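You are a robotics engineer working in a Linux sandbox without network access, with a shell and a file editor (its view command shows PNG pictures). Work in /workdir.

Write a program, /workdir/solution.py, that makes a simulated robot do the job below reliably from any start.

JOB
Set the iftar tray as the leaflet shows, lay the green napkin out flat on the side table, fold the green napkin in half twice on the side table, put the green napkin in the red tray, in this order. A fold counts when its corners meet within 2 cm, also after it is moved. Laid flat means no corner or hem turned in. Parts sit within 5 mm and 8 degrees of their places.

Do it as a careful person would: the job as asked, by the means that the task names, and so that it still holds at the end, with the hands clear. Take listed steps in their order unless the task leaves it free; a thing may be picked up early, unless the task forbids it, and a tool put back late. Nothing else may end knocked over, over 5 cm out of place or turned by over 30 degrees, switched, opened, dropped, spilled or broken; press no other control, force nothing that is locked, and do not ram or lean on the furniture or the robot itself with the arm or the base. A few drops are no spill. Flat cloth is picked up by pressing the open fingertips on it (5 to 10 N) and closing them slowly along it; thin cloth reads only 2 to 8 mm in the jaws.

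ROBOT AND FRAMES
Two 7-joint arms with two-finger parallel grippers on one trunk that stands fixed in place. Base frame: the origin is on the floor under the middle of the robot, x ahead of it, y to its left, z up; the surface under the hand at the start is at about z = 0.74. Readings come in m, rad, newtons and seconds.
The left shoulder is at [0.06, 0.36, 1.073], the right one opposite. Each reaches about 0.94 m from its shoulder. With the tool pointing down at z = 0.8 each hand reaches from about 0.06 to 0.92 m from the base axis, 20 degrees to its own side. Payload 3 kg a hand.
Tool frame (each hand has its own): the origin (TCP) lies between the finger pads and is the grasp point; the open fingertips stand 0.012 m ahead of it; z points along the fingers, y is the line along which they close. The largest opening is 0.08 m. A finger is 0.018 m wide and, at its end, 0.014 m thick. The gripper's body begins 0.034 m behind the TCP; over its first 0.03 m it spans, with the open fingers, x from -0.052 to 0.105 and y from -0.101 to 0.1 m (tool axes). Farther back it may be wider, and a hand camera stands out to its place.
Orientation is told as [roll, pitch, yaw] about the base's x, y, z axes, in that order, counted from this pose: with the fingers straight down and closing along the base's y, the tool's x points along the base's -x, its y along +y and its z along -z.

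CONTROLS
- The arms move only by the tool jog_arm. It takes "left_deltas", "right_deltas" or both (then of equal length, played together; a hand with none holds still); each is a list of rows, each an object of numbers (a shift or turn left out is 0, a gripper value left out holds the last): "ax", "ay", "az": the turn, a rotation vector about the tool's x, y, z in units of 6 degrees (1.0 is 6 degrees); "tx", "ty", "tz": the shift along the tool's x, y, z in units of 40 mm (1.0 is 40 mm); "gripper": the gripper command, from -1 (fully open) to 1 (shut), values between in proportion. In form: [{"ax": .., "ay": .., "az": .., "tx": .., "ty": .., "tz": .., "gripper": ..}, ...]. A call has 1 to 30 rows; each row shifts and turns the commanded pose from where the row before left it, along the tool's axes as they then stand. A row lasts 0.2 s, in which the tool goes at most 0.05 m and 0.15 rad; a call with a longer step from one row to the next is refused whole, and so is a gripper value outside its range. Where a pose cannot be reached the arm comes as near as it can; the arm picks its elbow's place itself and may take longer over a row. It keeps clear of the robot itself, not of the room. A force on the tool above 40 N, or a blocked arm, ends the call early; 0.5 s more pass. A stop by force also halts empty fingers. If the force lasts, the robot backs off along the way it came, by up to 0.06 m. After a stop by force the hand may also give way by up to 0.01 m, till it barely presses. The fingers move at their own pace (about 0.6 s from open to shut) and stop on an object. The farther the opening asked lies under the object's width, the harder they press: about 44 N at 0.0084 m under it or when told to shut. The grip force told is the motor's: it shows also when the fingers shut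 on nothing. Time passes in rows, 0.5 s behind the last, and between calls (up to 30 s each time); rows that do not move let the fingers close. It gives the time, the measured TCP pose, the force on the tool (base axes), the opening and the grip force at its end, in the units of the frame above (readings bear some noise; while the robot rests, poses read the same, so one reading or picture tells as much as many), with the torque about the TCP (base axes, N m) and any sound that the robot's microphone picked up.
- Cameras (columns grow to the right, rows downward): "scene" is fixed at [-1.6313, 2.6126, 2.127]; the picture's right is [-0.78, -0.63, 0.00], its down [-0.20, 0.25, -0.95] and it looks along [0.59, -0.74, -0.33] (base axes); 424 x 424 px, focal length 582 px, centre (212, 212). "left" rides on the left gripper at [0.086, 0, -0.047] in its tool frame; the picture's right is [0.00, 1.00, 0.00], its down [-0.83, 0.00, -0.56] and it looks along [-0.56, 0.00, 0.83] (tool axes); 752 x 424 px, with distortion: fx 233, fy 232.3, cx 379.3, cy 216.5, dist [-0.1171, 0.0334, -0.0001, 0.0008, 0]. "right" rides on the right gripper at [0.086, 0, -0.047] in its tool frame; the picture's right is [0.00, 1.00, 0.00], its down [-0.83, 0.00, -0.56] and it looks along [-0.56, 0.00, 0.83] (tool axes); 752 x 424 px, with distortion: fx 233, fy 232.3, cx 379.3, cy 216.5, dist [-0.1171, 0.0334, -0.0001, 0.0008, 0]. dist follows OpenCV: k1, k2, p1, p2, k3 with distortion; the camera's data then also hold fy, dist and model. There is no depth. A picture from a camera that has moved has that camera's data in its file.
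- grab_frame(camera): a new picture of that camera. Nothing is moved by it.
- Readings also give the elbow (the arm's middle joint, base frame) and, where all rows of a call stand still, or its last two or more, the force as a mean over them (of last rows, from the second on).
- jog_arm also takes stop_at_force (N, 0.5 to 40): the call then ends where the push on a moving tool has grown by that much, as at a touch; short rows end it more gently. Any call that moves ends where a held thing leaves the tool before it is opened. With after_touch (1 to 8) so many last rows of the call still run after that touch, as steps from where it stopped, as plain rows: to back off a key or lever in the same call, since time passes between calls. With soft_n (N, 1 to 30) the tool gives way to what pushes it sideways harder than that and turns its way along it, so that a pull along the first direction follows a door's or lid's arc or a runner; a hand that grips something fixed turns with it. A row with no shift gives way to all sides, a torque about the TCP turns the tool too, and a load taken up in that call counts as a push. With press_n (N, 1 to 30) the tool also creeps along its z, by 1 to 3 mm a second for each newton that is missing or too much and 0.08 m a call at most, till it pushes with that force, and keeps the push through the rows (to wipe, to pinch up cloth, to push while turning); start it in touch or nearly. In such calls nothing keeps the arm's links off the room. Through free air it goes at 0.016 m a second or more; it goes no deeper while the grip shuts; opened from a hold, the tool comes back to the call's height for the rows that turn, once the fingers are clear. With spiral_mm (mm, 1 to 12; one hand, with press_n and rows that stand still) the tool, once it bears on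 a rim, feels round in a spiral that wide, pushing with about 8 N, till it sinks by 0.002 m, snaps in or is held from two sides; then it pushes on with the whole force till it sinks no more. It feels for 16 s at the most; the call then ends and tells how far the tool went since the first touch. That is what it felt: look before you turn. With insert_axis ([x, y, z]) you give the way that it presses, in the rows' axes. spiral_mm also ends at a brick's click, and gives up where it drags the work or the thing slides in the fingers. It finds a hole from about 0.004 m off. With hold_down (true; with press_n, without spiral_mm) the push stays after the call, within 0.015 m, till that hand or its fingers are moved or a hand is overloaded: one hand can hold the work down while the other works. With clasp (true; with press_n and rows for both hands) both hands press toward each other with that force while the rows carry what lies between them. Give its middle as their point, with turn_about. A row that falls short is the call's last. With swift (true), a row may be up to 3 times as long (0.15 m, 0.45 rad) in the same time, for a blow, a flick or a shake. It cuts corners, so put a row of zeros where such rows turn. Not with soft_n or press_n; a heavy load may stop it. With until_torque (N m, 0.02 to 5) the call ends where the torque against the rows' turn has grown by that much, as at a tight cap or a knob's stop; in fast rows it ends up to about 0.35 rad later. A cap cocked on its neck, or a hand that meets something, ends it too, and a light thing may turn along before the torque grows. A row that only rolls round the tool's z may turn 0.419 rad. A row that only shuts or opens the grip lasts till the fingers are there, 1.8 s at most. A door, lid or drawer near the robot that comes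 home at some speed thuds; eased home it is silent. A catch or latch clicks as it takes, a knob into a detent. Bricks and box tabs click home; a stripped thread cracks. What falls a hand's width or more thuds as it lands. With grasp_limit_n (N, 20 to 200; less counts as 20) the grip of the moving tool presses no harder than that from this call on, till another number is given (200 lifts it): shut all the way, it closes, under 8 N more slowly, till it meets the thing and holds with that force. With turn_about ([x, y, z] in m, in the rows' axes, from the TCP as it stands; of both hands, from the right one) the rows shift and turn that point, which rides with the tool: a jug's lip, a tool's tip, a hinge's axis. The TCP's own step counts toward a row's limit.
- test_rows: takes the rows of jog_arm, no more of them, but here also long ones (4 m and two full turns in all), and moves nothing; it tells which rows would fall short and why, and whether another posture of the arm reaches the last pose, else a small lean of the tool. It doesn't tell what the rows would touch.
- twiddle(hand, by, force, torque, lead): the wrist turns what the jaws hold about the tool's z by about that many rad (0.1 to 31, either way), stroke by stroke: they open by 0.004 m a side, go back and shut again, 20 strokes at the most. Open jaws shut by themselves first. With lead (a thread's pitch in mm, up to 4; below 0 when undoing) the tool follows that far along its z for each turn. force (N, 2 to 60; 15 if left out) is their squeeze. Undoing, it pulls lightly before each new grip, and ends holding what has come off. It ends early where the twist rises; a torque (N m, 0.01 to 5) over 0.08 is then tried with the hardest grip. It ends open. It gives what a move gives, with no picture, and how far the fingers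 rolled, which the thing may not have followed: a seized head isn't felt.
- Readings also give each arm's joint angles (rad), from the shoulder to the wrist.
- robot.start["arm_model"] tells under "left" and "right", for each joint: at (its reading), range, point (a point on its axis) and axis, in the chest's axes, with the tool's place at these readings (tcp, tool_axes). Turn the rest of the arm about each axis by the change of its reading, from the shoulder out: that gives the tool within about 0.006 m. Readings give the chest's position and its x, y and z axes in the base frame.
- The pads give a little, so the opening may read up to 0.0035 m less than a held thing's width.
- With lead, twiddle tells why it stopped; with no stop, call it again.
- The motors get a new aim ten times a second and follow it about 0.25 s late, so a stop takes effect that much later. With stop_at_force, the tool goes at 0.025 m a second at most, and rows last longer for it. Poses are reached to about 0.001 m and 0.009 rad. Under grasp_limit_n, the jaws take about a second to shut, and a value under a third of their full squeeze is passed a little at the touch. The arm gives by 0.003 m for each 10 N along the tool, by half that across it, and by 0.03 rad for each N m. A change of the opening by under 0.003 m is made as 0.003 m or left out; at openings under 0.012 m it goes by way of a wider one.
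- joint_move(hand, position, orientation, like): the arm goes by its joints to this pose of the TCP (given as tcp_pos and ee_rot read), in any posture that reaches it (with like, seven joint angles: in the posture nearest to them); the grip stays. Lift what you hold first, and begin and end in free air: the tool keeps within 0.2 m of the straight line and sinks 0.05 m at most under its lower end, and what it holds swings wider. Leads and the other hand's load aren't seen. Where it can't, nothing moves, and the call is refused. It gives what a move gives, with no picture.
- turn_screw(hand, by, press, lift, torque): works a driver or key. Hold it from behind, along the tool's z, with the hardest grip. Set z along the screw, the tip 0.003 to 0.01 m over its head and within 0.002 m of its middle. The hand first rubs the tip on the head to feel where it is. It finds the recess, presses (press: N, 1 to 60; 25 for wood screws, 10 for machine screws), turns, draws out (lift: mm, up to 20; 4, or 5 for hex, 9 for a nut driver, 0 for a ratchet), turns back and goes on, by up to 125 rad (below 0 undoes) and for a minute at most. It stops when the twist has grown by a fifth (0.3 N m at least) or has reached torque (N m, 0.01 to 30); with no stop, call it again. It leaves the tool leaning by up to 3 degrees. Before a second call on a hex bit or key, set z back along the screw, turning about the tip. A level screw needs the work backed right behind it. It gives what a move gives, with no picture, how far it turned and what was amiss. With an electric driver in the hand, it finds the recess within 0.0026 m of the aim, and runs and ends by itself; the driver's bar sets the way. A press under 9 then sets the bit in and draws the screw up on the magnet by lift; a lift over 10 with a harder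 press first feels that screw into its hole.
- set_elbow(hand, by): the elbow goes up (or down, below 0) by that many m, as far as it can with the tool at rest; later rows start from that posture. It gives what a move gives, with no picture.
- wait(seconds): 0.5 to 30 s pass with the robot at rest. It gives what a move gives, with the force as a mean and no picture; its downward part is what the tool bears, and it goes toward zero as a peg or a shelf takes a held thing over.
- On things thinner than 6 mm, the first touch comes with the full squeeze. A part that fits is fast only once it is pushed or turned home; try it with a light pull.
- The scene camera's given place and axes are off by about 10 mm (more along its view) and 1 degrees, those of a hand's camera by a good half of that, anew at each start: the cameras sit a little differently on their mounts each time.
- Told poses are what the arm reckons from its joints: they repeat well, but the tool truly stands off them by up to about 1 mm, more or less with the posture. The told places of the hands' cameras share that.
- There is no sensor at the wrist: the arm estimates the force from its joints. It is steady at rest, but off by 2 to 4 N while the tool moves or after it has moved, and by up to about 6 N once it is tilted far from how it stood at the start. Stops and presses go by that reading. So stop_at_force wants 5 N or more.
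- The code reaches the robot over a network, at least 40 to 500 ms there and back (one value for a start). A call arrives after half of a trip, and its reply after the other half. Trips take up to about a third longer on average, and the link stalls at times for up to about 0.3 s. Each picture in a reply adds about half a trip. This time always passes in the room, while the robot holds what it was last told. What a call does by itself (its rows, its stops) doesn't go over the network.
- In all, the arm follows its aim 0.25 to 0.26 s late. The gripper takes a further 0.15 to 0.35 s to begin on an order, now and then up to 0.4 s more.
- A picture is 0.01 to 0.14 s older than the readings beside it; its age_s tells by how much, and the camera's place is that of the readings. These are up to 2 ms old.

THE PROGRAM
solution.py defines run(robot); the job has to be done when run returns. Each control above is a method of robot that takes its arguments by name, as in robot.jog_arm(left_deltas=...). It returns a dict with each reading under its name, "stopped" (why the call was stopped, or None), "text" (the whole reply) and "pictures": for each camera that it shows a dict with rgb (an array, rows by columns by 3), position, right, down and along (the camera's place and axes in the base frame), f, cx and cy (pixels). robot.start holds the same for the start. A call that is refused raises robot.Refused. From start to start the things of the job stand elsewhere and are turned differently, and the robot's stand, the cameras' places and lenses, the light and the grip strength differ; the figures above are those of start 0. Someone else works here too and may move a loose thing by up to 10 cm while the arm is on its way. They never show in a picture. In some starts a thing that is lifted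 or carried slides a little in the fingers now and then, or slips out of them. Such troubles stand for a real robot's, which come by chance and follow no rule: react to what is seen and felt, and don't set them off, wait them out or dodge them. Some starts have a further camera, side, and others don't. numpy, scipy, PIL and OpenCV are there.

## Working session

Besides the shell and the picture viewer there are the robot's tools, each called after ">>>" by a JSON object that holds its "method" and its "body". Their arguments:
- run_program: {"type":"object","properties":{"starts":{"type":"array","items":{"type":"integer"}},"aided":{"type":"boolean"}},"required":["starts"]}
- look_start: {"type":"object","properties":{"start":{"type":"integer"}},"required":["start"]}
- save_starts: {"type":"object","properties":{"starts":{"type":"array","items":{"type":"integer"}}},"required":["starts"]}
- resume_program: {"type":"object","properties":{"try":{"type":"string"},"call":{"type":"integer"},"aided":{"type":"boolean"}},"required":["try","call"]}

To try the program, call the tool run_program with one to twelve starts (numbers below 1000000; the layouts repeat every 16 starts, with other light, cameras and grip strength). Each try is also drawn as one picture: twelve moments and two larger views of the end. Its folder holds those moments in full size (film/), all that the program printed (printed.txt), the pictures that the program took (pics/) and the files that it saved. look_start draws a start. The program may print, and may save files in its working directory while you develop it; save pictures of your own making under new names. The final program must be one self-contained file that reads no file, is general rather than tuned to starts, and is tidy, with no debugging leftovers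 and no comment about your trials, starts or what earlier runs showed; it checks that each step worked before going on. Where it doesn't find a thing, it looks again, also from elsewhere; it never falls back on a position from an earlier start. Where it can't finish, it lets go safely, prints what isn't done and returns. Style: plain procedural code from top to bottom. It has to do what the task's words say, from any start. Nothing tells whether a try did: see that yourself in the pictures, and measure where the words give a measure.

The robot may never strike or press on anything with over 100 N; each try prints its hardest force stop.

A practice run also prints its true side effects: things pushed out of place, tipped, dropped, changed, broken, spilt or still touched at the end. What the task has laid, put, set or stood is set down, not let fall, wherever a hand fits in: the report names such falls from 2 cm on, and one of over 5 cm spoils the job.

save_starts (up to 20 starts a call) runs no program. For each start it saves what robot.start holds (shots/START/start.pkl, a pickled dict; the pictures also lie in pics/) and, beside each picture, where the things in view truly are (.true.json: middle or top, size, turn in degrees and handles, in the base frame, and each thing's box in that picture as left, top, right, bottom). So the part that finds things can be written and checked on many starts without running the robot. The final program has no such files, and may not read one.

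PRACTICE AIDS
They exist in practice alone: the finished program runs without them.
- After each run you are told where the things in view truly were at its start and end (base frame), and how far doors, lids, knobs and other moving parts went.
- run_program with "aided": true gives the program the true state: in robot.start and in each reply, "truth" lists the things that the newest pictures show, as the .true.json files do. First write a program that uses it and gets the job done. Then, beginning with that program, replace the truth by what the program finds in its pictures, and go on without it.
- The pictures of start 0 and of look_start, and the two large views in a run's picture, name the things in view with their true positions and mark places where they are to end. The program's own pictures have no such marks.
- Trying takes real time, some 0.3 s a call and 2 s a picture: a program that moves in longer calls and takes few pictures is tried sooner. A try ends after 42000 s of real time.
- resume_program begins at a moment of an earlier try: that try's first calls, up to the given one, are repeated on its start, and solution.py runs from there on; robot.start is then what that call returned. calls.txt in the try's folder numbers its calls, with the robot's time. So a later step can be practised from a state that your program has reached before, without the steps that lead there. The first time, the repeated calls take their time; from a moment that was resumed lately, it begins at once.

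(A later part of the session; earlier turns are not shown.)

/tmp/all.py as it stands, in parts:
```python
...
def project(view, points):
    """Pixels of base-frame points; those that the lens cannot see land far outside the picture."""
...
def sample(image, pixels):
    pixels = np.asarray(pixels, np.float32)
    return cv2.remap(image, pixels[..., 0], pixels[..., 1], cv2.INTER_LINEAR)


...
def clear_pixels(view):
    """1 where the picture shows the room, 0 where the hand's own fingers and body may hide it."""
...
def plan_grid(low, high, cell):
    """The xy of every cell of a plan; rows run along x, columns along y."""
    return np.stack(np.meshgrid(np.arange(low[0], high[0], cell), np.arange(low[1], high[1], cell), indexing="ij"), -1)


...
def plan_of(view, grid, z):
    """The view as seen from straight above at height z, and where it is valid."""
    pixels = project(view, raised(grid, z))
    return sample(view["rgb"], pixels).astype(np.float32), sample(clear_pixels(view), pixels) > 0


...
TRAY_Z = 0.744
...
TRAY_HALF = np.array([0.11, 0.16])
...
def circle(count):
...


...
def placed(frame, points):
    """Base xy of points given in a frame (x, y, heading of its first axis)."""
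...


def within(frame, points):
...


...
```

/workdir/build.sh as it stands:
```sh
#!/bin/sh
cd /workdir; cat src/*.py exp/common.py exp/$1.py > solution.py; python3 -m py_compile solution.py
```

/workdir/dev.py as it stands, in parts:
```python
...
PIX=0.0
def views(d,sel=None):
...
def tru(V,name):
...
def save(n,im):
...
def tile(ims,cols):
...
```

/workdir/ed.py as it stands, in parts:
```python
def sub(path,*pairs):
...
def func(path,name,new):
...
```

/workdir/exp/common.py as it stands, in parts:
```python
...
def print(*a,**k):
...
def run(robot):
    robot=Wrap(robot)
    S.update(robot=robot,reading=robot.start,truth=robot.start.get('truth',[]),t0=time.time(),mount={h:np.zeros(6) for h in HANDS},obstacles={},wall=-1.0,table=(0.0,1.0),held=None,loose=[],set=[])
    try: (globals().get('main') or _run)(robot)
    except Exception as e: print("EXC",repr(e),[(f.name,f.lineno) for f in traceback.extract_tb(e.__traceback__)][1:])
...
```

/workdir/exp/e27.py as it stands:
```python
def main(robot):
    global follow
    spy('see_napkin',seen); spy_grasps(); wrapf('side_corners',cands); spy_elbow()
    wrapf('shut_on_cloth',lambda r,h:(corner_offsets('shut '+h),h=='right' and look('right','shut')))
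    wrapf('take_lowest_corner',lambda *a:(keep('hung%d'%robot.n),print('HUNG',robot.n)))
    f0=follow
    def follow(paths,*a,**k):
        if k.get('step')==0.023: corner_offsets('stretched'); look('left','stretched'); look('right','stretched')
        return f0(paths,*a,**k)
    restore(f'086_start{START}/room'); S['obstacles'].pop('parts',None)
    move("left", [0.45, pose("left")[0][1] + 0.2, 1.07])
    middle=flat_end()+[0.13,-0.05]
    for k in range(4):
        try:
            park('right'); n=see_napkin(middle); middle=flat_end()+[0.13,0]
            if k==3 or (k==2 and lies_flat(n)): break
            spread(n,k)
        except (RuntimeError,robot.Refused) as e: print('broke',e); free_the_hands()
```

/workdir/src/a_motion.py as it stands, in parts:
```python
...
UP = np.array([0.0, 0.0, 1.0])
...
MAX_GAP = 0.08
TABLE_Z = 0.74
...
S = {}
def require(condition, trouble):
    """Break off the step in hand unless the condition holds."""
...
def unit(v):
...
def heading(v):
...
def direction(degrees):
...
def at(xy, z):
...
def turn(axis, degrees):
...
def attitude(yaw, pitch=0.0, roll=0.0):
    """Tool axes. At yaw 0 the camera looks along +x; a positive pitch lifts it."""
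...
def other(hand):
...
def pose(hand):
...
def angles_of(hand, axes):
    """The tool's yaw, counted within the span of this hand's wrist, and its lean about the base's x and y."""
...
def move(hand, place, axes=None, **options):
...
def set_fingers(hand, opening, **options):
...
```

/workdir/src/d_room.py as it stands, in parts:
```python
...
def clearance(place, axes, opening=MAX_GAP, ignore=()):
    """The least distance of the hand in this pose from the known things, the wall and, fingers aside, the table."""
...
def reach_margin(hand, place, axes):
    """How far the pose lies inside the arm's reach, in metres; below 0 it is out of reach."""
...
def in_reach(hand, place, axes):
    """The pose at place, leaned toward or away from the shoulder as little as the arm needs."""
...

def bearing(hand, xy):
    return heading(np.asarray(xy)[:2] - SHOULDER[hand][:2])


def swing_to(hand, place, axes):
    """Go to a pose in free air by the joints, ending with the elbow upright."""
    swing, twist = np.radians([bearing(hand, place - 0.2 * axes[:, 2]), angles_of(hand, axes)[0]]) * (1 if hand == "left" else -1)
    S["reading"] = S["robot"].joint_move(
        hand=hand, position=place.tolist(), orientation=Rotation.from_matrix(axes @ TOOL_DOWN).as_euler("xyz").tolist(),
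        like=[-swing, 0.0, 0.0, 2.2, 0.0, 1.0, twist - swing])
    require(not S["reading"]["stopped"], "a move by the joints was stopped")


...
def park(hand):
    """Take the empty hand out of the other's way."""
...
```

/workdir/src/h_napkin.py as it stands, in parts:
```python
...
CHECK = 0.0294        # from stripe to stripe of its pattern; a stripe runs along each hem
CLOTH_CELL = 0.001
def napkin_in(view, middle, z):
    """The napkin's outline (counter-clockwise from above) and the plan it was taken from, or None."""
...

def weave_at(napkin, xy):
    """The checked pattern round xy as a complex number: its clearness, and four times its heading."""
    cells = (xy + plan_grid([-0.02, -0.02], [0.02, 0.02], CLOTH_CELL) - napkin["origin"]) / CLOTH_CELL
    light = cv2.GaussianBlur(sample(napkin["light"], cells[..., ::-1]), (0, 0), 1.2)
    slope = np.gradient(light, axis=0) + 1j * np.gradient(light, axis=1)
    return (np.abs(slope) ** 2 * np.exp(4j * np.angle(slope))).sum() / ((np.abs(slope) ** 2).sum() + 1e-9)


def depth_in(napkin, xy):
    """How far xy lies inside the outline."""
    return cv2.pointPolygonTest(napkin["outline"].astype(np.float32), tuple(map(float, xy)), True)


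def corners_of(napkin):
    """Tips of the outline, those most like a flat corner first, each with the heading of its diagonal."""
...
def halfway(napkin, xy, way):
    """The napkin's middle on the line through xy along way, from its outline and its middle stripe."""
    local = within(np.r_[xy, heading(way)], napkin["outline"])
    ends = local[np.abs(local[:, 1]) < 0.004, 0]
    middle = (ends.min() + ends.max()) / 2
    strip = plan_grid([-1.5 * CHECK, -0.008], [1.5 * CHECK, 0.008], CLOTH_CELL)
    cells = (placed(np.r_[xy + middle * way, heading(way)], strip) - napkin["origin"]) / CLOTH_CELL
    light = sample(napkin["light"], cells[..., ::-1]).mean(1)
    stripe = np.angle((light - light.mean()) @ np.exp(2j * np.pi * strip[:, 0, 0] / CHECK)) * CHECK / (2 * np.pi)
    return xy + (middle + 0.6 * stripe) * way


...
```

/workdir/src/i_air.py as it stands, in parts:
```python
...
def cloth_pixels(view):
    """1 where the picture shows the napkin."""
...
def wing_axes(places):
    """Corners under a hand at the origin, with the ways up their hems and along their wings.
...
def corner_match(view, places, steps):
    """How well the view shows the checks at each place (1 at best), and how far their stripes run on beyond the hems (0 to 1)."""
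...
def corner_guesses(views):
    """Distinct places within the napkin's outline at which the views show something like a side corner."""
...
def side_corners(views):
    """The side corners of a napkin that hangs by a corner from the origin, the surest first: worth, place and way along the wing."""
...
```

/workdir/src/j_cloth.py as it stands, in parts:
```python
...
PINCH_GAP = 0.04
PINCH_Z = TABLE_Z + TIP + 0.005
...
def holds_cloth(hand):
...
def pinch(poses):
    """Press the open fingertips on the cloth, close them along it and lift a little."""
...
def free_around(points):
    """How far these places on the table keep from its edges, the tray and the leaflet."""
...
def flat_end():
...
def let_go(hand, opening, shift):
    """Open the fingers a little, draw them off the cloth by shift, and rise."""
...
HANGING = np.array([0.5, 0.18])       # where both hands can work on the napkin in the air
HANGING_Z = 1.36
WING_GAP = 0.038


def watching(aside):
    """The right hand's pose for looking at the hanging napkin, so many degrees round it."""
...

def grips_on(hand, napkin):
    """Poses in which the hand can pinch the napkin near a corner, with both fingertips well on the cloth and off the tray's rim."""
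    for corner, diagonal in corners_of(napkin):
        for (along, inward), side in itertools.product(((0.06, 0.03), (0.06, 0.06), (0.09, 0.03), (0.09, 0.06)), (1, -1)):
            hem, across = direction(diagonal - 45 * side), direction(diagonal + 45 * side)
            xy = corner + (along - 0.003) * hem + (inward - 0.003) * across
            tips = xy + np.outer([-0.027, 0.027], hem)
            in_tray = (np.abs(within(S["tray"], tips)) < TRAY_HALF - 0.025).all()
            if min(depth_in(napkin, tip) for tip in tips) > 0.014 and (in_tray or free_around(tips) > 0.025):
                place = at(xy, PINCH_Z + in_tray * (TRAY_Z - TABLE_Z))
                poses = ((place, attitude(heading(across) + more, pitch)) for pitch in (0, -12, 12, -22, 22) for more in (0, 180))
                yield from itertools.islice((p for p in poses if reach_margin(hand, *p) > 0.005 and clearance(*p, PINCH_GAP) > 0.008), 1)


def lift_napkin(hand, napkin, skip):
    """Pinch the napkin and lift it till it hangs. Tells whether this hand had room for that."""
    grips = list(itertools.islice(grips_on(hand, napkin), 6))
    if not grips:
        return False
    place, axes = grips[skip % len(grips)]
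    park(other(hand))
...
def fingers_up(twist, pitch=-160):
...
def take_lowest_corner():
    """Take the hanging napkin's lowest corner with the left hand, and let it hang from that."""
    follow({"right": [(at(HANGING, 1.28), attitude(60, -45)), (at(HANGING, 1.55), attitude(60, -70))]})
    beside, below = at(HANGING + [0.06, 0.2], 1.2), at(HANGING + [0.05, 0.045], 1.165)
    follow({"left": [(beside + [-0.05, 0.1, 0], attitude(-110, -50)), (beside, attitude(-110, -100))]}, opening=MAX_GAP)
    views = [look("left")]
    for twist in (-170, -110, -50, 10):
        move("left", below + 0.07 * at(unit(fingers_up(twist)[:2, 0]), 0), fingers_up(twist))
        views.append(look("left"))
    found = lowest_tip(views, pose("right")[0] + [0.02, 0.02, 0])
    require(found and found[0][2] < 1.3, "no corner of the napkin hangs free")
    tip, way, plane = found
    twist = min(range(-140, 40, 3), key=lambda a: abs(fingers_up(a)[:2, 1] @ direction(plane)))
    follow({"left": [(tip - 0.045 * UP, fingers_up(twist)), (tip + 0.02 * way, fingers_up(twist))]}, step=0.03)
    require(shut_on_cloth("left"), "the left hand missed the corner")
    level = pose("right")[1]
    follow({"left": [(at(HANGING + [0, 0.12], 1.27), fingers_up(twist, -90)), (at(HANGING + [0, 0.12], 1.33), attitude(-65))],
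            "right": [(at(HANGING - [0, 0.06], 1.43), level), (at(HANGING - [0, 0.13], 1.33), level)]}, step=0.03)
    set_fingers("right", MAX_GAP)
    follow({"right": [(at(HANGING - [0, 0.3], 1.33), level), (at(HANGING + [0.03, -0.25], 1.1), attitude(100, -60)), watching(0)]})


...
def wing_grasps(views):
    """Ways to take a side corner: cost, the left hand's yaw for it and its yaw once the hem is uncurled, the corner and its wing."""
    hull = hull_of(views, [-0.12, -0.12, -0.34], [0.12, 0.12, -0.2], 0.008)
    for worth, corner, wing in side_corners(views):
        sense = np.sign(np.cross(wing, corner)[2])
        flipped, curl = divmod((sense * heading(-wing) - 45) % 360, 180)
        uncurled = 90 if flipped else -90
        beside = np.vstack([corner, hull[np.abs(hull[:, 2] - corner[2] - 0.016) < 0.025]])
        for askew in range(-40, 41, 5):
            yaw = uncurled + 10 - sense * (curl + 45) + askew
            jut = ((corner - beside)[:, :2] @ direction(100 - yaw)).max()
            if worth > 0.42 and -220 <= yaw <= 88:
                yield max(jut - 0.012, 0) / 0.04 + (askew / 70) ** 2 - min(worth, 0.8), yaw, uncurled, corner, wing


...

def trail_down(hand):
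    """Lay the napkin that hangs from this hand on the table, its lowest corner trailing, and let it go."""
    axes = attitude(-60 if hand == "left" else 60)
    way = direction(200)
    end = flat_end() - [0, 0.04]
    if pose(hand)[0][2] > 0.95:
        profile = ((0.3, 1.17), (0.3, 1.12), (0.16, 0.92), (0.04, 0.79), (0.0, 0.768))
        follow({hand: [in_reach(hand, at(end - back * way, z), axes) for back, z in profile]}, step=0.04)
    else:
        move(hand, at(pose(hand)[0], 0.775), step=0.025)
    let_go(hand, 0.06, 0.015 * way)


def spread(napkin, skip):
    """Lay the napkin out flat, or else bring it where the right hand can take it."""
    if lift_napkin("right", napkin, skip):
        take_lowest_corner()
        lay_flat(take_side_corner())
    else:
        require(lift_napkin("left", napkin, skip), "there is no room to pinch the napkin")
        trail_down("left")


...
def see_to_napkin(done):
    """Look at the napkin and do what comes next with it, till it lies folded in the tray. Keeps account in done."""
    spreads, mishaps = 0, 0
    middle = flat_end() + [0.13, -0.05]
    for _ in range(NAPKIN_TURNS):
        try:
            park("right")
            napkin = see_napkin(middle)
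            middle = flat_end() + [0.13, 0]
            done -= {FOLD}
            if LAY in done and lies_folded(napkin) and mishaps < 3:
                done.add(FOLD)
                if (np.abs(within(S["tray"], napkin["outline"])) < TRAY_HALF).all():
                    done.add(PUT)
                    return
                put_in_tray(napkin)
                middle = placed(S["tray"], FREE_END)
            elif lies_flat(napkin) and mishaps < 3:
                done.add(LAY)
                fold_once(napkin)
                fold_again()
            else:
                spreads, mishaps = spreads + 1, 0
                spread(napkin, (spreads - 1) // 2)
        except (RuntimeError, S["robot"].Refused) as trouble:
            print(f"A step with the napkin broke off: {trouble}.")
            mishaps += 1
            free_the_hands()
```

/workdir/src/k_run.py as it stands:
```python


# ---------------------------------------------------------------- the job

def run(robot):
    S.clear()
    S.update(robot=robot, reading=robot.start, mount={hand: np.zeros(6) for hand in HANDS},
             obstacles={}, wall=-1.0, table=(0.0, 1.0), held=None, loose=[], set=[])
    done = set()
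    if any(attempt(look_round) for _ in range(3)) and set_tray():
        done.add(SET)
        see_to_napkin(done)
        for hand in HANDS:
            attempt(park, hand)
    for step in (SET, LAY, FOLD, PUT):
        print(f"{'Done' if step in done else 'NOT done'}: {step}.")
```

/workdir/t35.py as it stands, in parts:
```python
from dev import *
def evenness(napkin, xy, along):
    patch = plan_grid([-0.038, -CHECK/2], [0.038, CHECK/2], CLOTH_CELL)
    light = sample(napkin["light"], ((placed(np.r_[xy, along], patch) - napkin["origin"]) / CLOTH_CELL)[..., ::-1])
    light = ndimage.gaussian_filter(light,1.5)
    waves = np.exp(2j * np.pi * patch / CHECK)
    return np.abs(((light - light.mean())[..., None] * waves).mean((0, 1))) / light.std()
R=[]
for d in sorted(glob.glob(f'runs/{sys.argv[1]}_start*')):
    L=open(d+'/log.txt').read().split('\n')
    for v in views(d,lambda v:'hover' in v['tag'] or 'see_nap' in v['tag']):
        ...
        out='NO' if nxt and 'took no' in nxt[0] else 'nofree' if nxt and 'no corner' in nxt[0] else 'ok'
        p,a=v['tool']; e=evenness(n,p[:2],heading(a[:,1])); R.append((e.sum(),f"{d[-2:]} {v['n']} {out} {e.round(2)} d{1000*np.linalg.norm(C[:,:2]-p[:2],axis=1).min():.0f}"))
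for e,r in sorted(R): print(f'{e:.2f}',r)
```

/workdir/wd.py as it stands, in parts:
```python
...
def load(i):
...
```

```bash
cd /workdir && grep -H "  elbow" runs/090_*/log.txt | cut -c10-150 | head -30; grep -A1 -H -E "^take_lowest_corner|^take_side_corner|^lift_napkin" runs/086_start{48,58,60,62}/log.txt | grep -v "^--" | cut -c10-190 | sed 's/ call.*//; s/  */ /g; s/.*joints/   /' | head -48
```

```text
start53/log.txt:    elbow 94 [0.0702, -0.5119, 1.3619] ['travel', 'straighten', 'attempt', 'g']
start68/log.txt:    elbow 123 [0.0689, -0.512, 1.3619] ['travel', 'straighten', 'attempt', 'g']
start48/log.txt:lift_napkin
    [-0.19 -0.31 -0.42 2.44 -0.15 0.99 -1.29] [ 0.06 0.19 0.43 1.79 0.29 0.76 -0.75] [0.03 0.39 1.4 ] [ 0.19 -0.32 1.37]
start48/log.txt:take_lowest_corner
    [-0.16 -0.3 0.23 1.72 0.07 1.72 -1.06] [ 0.43 0.01 -0.07 2.14 1.28 1.19 -2.06] [0.05 0.34 1.4 ] [ 0.14 -0.33 1.39]
start48/log.txt:take_side_corner
    [-0.2 -0.18 0.5 1.49 0.09 1.81 1.86] [ 0.48 0.4 0.07 1.86 1.93 1.38 -2.34] [0.08 0.32 1.4 ] [ 0.23 -0.26 1.33]
start48/log.txt:lift_napkin
    [-0.33 -0.29 -0.29 2.44 -0.09 0.99 -1.34] [ 0.19 0.09 0.74 1.97 0.01 0.59 -0.14] [0.04 0.38 1.4 ] [ 0.13 -0.29 1.38]
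start48/log.txt:take_lowest_corner
    [-0.32 -0.32 0.35 1.71 0.12 1.72 -1.1 ] [ 0.26 0.02 0.09 2.14 1.28 1.19 -2.05] [0.05 0.32 1.4 ] [ 0.14 -0.33 1.39]
start48/log.txt:lift_napkin
    [-0.6 -0.28 -0.02 2.44 -0.01 0.98 -1.41] [-0.17 0.32 1.08 1.83 -0.28 0.66 -0.05] [0.05 0.36 1.4 ] [ 0.21 -0.31 1.36]
start48/log.txt:take_lowest_corner
    [-0.75 -0.39 0.65 1.7 0.24 1.75 -1.22] [-1.02 1.29 1.7 2.24 -0.39 0.61 -1.02] [0.05 0.28 1.39] [ 0.29 -0.57 1.17]
start48/log.txt:take_side_corner
    [-0.24 -0.19 0.54 1.49 0.09 1.81 -3.49] [-0.59 1.63 1.61 2.1 0.4 0.26 -1.97] [0.08 0.32 1.4 ] [ 0.37 -0.47 1.06]
start58/log.txt:lift_napkin
    [-0.43 -0.29 -0.19 2.44 -0.06 1. -1.36] [ 1.07 0.35 -0.23 1.59 0.26 0.71 -0.34] [0.04 0.37 1.4 ] [ 0.17 -0.21 1.34]
start58/log.txt:take_lowest_corner
    [-0.56 -0.35 0.53 1.71 0.18 1.74 -1.16] [ 1.62 0.03 -1.26 2.14 1.3 1.2 -2.06] [0.05 0.3 1.39] [ 0.14 -0.32 1.39]
start58/log.txt:take_side_corner
    [-0.09 -0.18 0.41 1.5 0.07 1.8 -3.5 ] [ 1.35 0.42 -0.89 2.1 2.17 1.68 -2.32] [0.08 0.33 1.4 ] [ 0.16 -0.2 1.34]
start58/log.txt:lift_napkin
    [-0.3 -0.3 -0.31 2.44 -0.11 0.99 -1.33] [ 1.22 0.36 -0.26 1.58 0.18 0.7 -0.16] [0.03 0.38 1.4 ] [ 0.14 -0.19 1.34]
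start58/log.txt:take_lowest_corner
    [-0.4 -0.33 0.41 1.72 0.13 1.72 -1.12] [ 2.02 -0.52 -1.49 2.2 0.83 0.78 -1.85] [0.04 0.32 1.4 ] [ 0.2 -0.46 1.35]
start58/log.txt:take_side_corner
    [-0.17 -0.18 0.48 1.49 0.09 1.81 -1.03] [ 2.58 -1.18 -1.52 2.13 1.41 0.39 -2.61] [0.08 0.33 1.4 ] [ 0.35 -0.44 1.2 ]
start58/log.txt:lift_napkin
    [-0.31 -0.3 -0.3 2.44 -0.11 0.99 -1.33] [ 1.14 0.53 -0.09 1.3 0.05 0.79 0. ] [0.04 0.38 1.4 ] [ 0.16 -0.15 1.3 ]
start58/log.txt:take_lowest_corner
    [-0.44 -0.33 0.44 1.71 0.14 1.73 -1.13] [ 1.4 0.02 -1.05 2.14 1.3 1.2 -2.06] [0.05 0.31 1.4 ] [ 0.14 -0.32 1.39]
start58/log.txt:take_side_corner
    [-0.04 -0.17 0.37 1.49 0.06 1.81 -3.5 ] [ 1.45 0.33 -0.85 2.22 2.18 1.59 -2.42] [0.08 0.33 1.4 ] [ 0.14 -0.22 1.35]
start60/log.txt:lift_napkin
    [-0.3 -0.3 -0.31 2.44 -0.11 1. -1.32] [ 0. 0.3 1.04 1.84 -0.36 0.64 0.15] [0.03 0.38 1.4 ] [ 0.19 -0.29 1.36]
start60/log.txt:take_lowest_corner
    [-0.4 -0.32 0.41 1.71 0.13 1.73 -1.12] [-1.01 1.27 1.7 2.24 -0.35 0.61 -1.05] [0.05 0.32 1.4 ] [ 0.29 -0.57 1.18]
start60/log.txt:lift_napkin
    [-0.3 -0.3 -0.3 2.44 -0.11 1. -1.33] [ 0.78 0.47 0.24 1.42 -0.09 0.75 -0.02] [0.04 0.38 1.4 ] [ 0.2 -0.2 1.32]
start60/log.txt:take_lowest_corner
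    [-0.47 -0.34 0.47 1.71 0.15 1.73 -1.13] [ 0.75 0.01 -0.39 2.14 1.29 1.19 -2.06] [0.05 0.31 1.4 ] [ 0.14 -0.33 1.39]
start60/log.txt:take_side_corner
    [-0.22 -0.18 0.52 1.49 0.1 1.81 -1.32] [ 0.77 0.47 -0.23 1.83 2.03 1.48 -2.32] [0.08 0.32 1.4 ] [ 0.23 -0.22 1.32]
start60/log.txt:lift_napkin
    [-0.31 -0.3 -0.3 2.44 -0.11 0.99 -1.32] [ 0.28 0.43 0.83 1.61 -0.42 0.72 0.17] [0.03 0.38 1.4 ] [ 0.22 -0.25 1.34]
start60/log.txt:take_lowest_corner
    [-0.46 -0.34 0.46 1.71 0.15 1.73 -1.13] [ 0.04 0.01 0.31 2.14 1.27 1.18 -2.05] [0.05 0.31 1.4 ] [ 0.14 -0.33 1.39]
```

```bash
cd /workdir && cat > t36.py <<'E'
from dev import *
# t36.py RUN k : k-th scan sheet with true corners
V=views(sys.argv[1],lambda v:'turn_and_watch' in v['tag']); k=int(sys.argv[2]); ims=[]
for v in V[15*k:15*k+15]:
    m=cv2.convertScaleAbs(v['rgb'],alpha=1.4); T=tru([v],'green napkin')
    if T:
        for p in project(v,np.array(T[0]['own_corners'])): cv2.circle(m,p.round().astype(int).tolist(),2,(255,0,0),-1)
    m=m[::-1,::-1][100:410,275:465]; ims.append(cv2.resize(m,None,fx=1.5,fy=1.5,interpolation=cv2.INTER_CUBIC))
save('a',tile(ims,5))
E
python3 t36.py 090_start51 0
```

```text
(no output)
```

View /workdir/v/a.png

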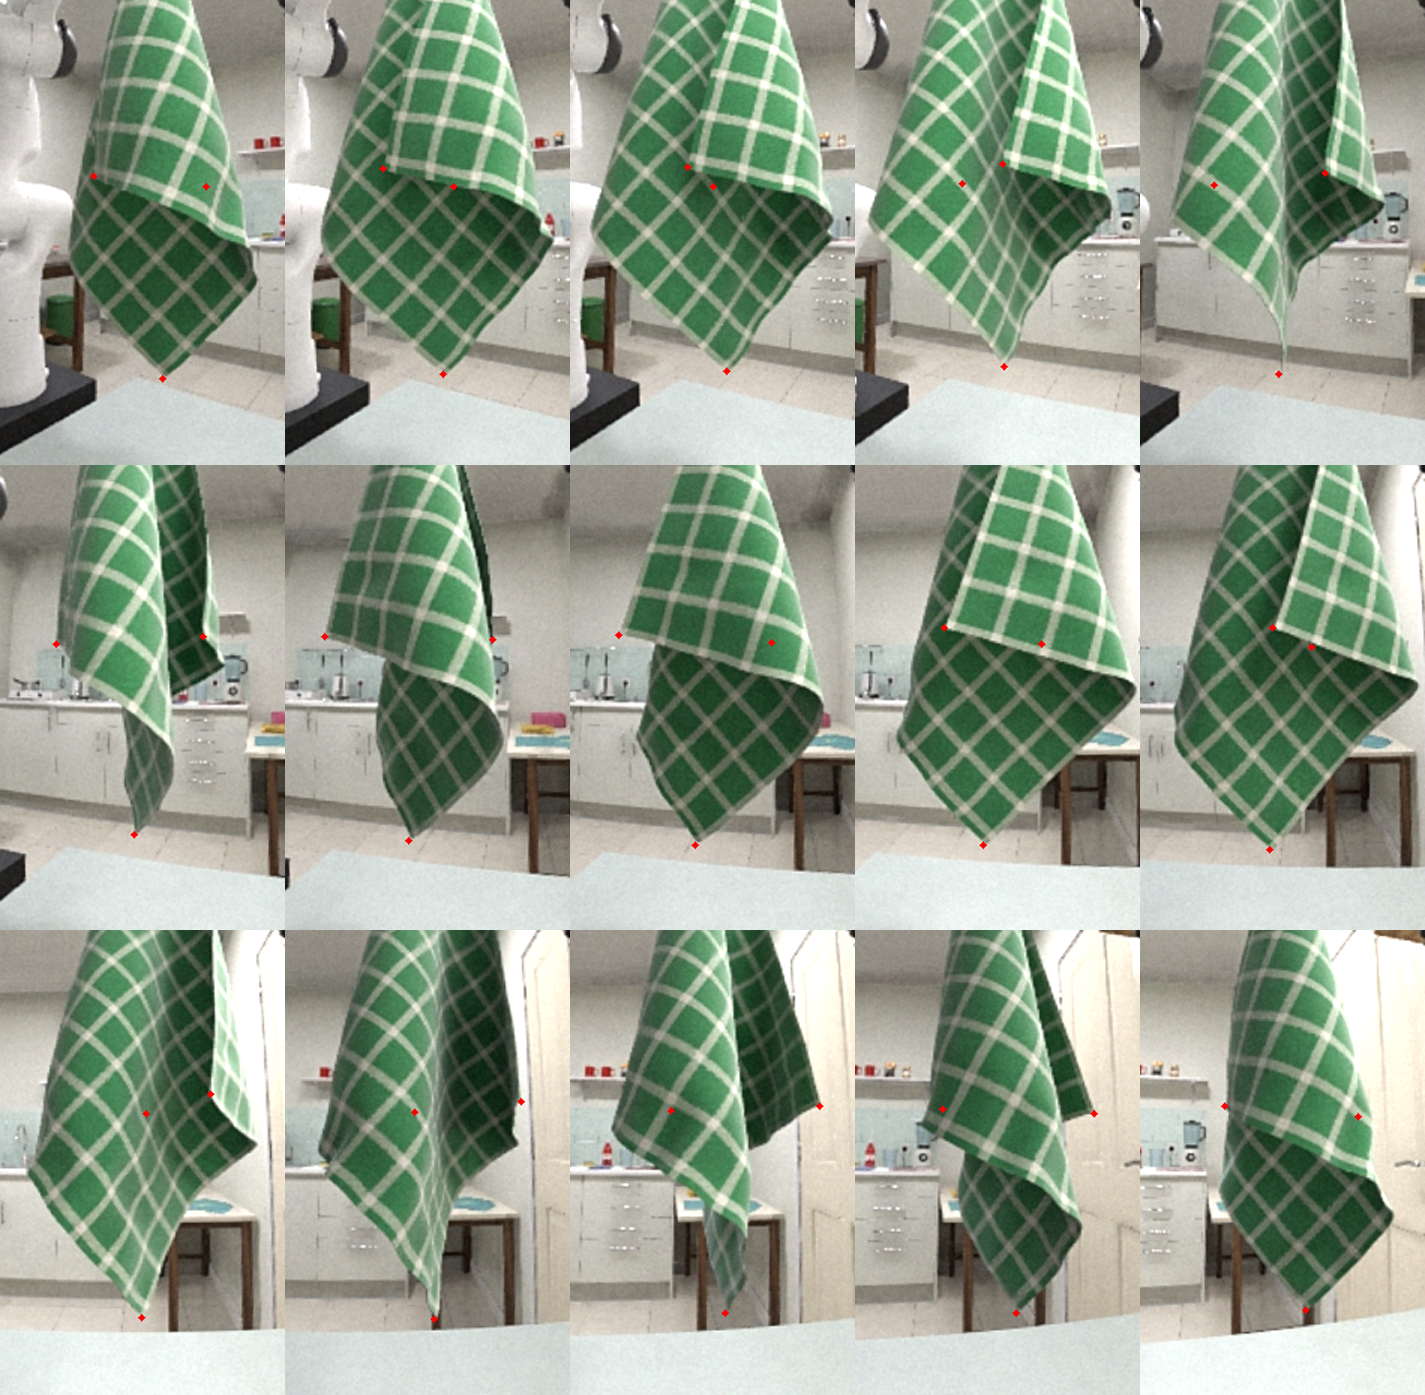

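```bash
cd /workdir && cat > sc.py <<'E'
from dev import *
cv2.setNumThreads(1)
def scan(run,k):
    V=views(run,lambda v:'turn_and_watch' in v['tag'])[15*k:15*k+15]; W=[]; Cs=[]
    for v in V:
        clear_pixels(v); p,a=v['poses']['left']; back=turn(UP,-angles_of('left',a)[0])
        W.append(dict(v,tool=(back@(v['tool'][0]-p),back@v['tool'][1])))
        T=tru([v],'green napkin')
        if T: Cs.append((np.array(T[0]['own_corners'])-p)@back.T)
    return W,np.array(Cs)
E
python3 - <<'E'
from sc import *
W,Cs=scan('090_start51',0); C=np.median(Cs,0); print((C*1000).round(),(Cs.std(0)*1000).round())
G=corner_guesses(W); print(G[:6])
for c in C[[0,2]]:
    d=np.linalg.norm(wing_axes(G)[0]-c,axis=1); print('nearest guess',d.argmin(),d.min(),G[d.argmin()])
    rng=np.random.default_rng(0); P=np.column_stack([c[:2]+rng.normal(size=(6000,2))*.006,np.linalg.norm(c)+rng.normal(size=6000)*.005,rng.uniform(0,360,6000),rng.uniform(-.1,.2,6000)])
    for v in W:
        m,o=corner_match(v,P,6); i=m.argmax()
        if m[i]>.5: print('  ',v['n'],round(m[i],2),round(o[i],2),P[i].round(3))
print([(round(w,2),(c*1000).round().tolist()) for w,c,g in side_corners(W)[:5]])
save('a',tile([np.dstack([(v['paleness']+.6)*350,cloth_pixels(v)*120+(v['paleness']+.6)*150,v['paleness']*0])[::-1,::-1][100:410,275:465] for v in W[:12]],6))
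E
```

```text
[[   1.   48. -265.]
 [   4.   -1.   18.]
 [  32.  -70. -267.]
 [  -3.  -14. -415.]] [[3. 2. 1.]
 [1. 0. 0.]
 [4. 1. 1.]
 [1. 1. 0.]]
[[ -0.014   0.058   0.26  240.      0.07 ]
 [  0.03   -0.07    0.275  60.      0.07 ]
 [  0.022  -0.062   0.27   60.      0.07 ]
 [ -0.006   0.05    0.265 220.      0.07 ]
 [  0.022  -0.07    0.305  60.      0.07 ]
 [  0.042  -0.074   0.275  80.      0.07 ]]
nearest guess 3 0.008741789831092984 [ -0.006   0.05    0.265 220.      0.07 ]
   10 0.74 0.0 [ -0.011   0.052   0.267 200.39    0.123]
   11 0.72 0.25 [  0.002   0.043   0.264 182.122   0.168]
nearest guess 1 0.0033590209908411295 [ 0.03  -0.07   0.275 60.     0.07 ]
   15 0.53 0.2 [ 0.034 -0.056  0.278 15.338  0.157]
   16 0.73 0.08 [ 0.035 -0.075  0.28  50.787 -0.03 ]
   17 0.78 0.0 [ 0.029 -0.069  0.272 63.271  0.098]
   18 0.52 0.24 [ 0.03  -0.079  0.28  61.891  0.12 ]
   21 0.51 0.02 [ 0.033 -0.078  0.286 57.925 -0.099]
   22 0.55 0.13 [ 0.04  -0.079  0.288 63.393 -0.002]
[(np.float32(0.29), [22.0, -64.0, -262.0]), (np.float32(0.29), [24.0, -63.0, -259.0]), (np.float32(0.28), [34.0, -73.0, -265.0]), (np.float32(0.26), [48.0, -80.0, -267.0]), (np.float32(0.26), [22.0, -65.0, -263.0])]
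```

```bash
cd /workdir && python3 - <<'E'
from ed import *
p='src/j_cloth.py'
func(p,'grips_on','''def grips_on(hand, napkin):
    """Poses in which the hand can pinch the napkin near a corner, with both fingertips well on the cloth and off the tray's rim.

    Places where one layer lies flat come first, those that have been tried before come late."""
    spots = []
    for rank, (corner, diagonal) in enumerate(corners_of(napkin)):
        for (along, inward, worth), side in itertools.product(PINCH_SPOTS, (1, -1)):
            hem, across = direction(diagonal - 45 * side), direction(diagonal + 45 * side)
            xy = corner + along * hem + inward * across
            tips = xy + np.outer([-0.027, 0.027], hem)
            in_tray = (np.abs(within(S["tray"], tips)) < TRAY_HALF - 0.025).all()
            if min(depth_in(napkin, tip) for tip in tips) > 0.013 and (in_tray or free_around(tips) > 0.025):
                worth += evenness(napkin, xy, heading(hem)) - 0.12 * min(rank, 2) - 0.2 * tries_near(xy)
                spots.append((worth, at(xy, PINCH_Z + in_tray * (TRAY_Z - TABLE_Z)), heading(across)))
    for _, place, yaw in sorted(spots, key=lambda spot: -spot[0]):
        for pitch, more in itertools.product((0, -12, 12, -22, 22), (0, 180)):
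            axes = attitude(yaw + more, pitch)
            if reach_margin(hand, place, axes) > 0.005 and clearance(place, axes, PINCH_GAP) > 0.008:
                yield place, axes
''')
func(p,'lift_napkin','''def lift_napkin(hand, napkin):
    """Pinch the napkin and lift it till it hangs. Tells whether this hand had room for that."""
    place, axes = next(grips_on(hand, napkin), (None, None))
    if place is None:
        return False
    S["tried"].append(place[:2])
    park(other(hand))
    pinch({hand: (place, axes)})
    clear = place[:2] + 0.4 * (napkin["middle"] - place[:2])
    follow({hand: [in_reach(hand, at(clear, 0.95), axes), in_reach(hand, at(clear, 1.15), attitude(60 if hand == "right" else -60, -30))]})
    require(holds_cloth(hand), "the napkin slipped out")
    return True
''')
sub(p,'''    require(found and found[0][2] < 1.3, "no corner of the napkin hangs free")
    tip, way, plane = found
''','''    require(found and found[0][2] < 1.38, "no corner of the napkin hangs free")
    tip, way, plane = found
    lower = max(tip[2] - 1.27, 0) * UP
    move("right", pose("right")[0] - lower, step=0.02)
    tip, span = tip - lower, min(np.linalg.norm(pose("right")[0] + lower - tip) - 0.03, 0.25)
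''')
sub(p,'''    follow({"left": [(at(HANGING + [0, 0.12], 1.27), fingers_up(twist, -90)), (at(HANGING + [0, 0.12], 1.33), attitude(-65))],
            "right": [(at(HANGING - [0, 0.06], 1.43), level), (at(HANGING - [0, 0.13], 1.33), level)]}, step=0.03)
    set_fingers("right", MAX_GAP)
    follow({"right": [(at(HANGING - [0, 0.3], 1.33), level), (at(HANGING + [0.03, -0.25], 1.1), attitude(100, -60)), watching(0)]})
''','''    middle = at(HANGING, 1.33)
    follow({"left": [(middle + span * np.array([0, 0.48, -0.24]), fingers_up(twist, -90)), (middle + [0, 0.48 * span, 0], attitude(-65))],
            "right": [(middle + span * np.array([0, -0.24, 0.4]), level), (middle - [0, 0.52 * span, 0], level)]}, step=0.03)
    set_fingers("right", MAX_GAP)
    move("right", middle - [0, 0.21, 0])
    swing_to("right", *watching(0), like=[0.6, 0.02, -0.2, 2.14, 1.28, 1.19, -2.06])
''')
sub(p,'''        for askew in range(-40, 41, 5):
            yaw = uncurled + 10 - sense * (curl + 45) + askew
''','''        for askew, twisted in itertools.product(range(-40, 41, 5), (0, -360, 360)):
            yaw = uncurled + 10 - sense * (curl + 45) + askew + twisted
''','''            if worth > 0.42 and -220 <= yaw <= 88:
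                yield max(jut - 0.012, 0) / 0.04 + (askew / 70) ** 2 - min(worth, 0.8), yaw, uncurled, corner, wing
''','''            if worth > 0.2 and -220 <= yaw <= 88:
                cost = max(jut - 0.012, 0) / 0.04 + (askew / 70) ** 2 + abs(twisted) / 600 - min(worth, 0.8)
                yield cost, yaw, np.clip(uncurled + twisted, -90, 90), corner, wing
''')
func(p,'trail_down','''def trail_down(hand):
    """Lay the napkin that hangs from this hand on the table, its lowest corner trailing where the right hand reaches it, and let go."""
    axes = attitude(-60) if hand == "left" else attitude(60, -35)
    start, end = flat_end() + [[0.17, -0.11], [0.02, 0.1 if hand == "left" else 0]]
    if pose(hand)[0][2] > 0.95:
        profile = ((0, 1.2), (0, 1.12), (0.47, 0.92), (0.87, 0.79), (1, 0.768))
        follow({hand: [in_reach(hand, at(start + part * (end - start), z), axes) for part, z in profile]}, step=0.04)
    else:
        move(hand, at(pose(hand)[0], 0.775), step=0.025)
    let_go(hand, 0.06, 0.015 * unit(end - start))
''')
sub(p,'def spread(napkin, skip):','def spread(napkin):','lift_napkin("right", napkin, skip)','lift_napkin("right", napkin)','lift_napkin("left", napkin, skip)','lift_napkin("left", napkin)',
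'''                spreads, mishaps = spreads + 1, 0
                spread(napkin, (spreads - 1) // 2)
''','''                mishaps = 0
                spread(napkin)
''','''    spreads, mishaps = 0, 0
    middle = flat_end() + [0.13, -0.05]
''','''    mishaps, middle = 0, flat_end() + [0.13, -0.05]
''',
'''WING_GAP = 0.038
''','''WING_GAP = 0.038
# Where to pinch it first: from a corner along the hem and inward, and what that is worth.
PINCH_SPOTS = ((0.057, 0.027, 0), (0.044, 0.027, -0.04), (0.057, 0.057, -0.15), (0.087, 0.027, -0.15), (0.087, 0.057, -0.3))
''')
sub('src/h_napkin.py','''def depth_in(''','''def evenness(napkin, xy, along):
    """How plainly the checks show under a pinch at xy that closes along this heading: about 0.9 where one layer lies flat."""
    patch = plan_grid([-1.5 * CHECK, -CHECK / 2], [1.5 * CHECK, CHECK / 2], CLOTH_CELL)
    light = ndimage.gaussian_filter(light_at(napkin, placed(np.r_[xy, along], patch)), 1.5)
    waves = (light - light.mean())[..., None] * np.exp(2j * np.pi * patch / CHECK)
    return np.abs(waves.mean((0, 1))).sum() / (light.std() + 1e-6)


def depth_in(''','''def weave_at(''','''def light_at(napkin, grid):
    return sample(napkin["light"], ((grid - napkin["origin"]) / CLOTH_CELL)[..., ::-1])


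def weave_at(''','''    cells = (xy + plan_grid([-0.02, -0.02], [0.02, 0.02], CLOTH_CELL) - napkin["origin"]) / CLOTH_CELL
    light = cv2.GaussianBlur(sample(napkin["light"], cells[..., ::-1]), (0, 0), 1.2)
''','''    light = cv2.GaussianBlur(light_at(napkin, xy + plan_grid([-0.02, -0.02], [0.02, 0.02], CLOTH_CELL)), (0, 0), 1.2)
''','''    cells = (placed(np.r_[xy + middle * way, heading(way)], strip) - napkin["origin"]) / CLOTH_CELL
    light = sample(napkin["light"], cells[..., ::-1]).mean(1)
''','''    light = light_at(napkin, placed(np.r_[xy + middle * way, heading(way)], strip)).mean(1)
''')
sub('src/d_room.py','''def swing_to(hand, place, axes):
    """Go to a pose in free air by the joints, ending with the elbow upright."""''','''def swing_to(hand, place, axes, like=None):
    """Go to a pose in free air by the joints, ending with the elbow upright, or in a posture like the one given."""''','like=[-swing,','like=like or [-swing,',
'''def bearing(hand, xy):''','''def tries_near(xy):
    """How often a hand has already reached for this place."""
    return sum(np.linalg.norm(xy[:2] - place) < 0.025 for place in S["tried"])


def bearing(hand, xy):''')
sub('src/k_run.py','loose=[], set=[])','loose=[], set=[], tried=[])')
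sub('exp/common.py','held=None,loose=[],set=[])','held=None,loose=[],set=[],tried=[])')
sub('exp/e27.py','spread(n,k)','spread(n)')
E
cat > t37.py <<'E'
from dev import *
# chosen pinch on every napkin view of a run
ims=[]
for d in sorted(glob.glob(f'runs/{sys.argv[1]}_start*')):
    room=pickle.load(open(f'runs/086_start{d.split("start")[1]}/room.pkl','rb'))
    for v in views(d,lambda v:'see_nap' in v['tag']):
        S.update(room,tried=[]); S['obstacles'].pop('parts',None)
        T=tru([v],'green napkin')[0]; n=napkin_in(v,np.array(T['centre'][:2]),.742)
        if not n or not n['whole'] or n['area']>.07: continue
        g=plan_grid(n['middle']-.15,n['middle']+.15,.00125); im=np.ascontiguousarray(plan_of(v,g,.742)[0]); px=lambda xy:((xy-g[0,0])/.00125)[::-1].round().astype(int).tolist()
        for c in T['own_corners']: cv2.circle(im,px(np.array(c[:2])),2,(255,255,0),-1)
        for k,col in enumerate(((255,0,0),(255,0,255),(0,0,255))):
            G=next(grips_on('right',n),None)
            if G: S['tried'].append(G[0][:2]); cv2.line(im,px(G[0][:2]+.03*G[1][:2,1]),px(G[0][:2]-.03*G[1][:2,1]),col,3-min(k,2))
        im=im[:240,:240][::-1,::-1].copy(); cv2.putText(im,f"{d[-2:]} {v['n']}",(0,14),0,.5,(0,0,0),2); ims.append(im)
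save('a',tile(ims[:36],6))
E
python3 t37.py 090
```

```text
(no output)
```

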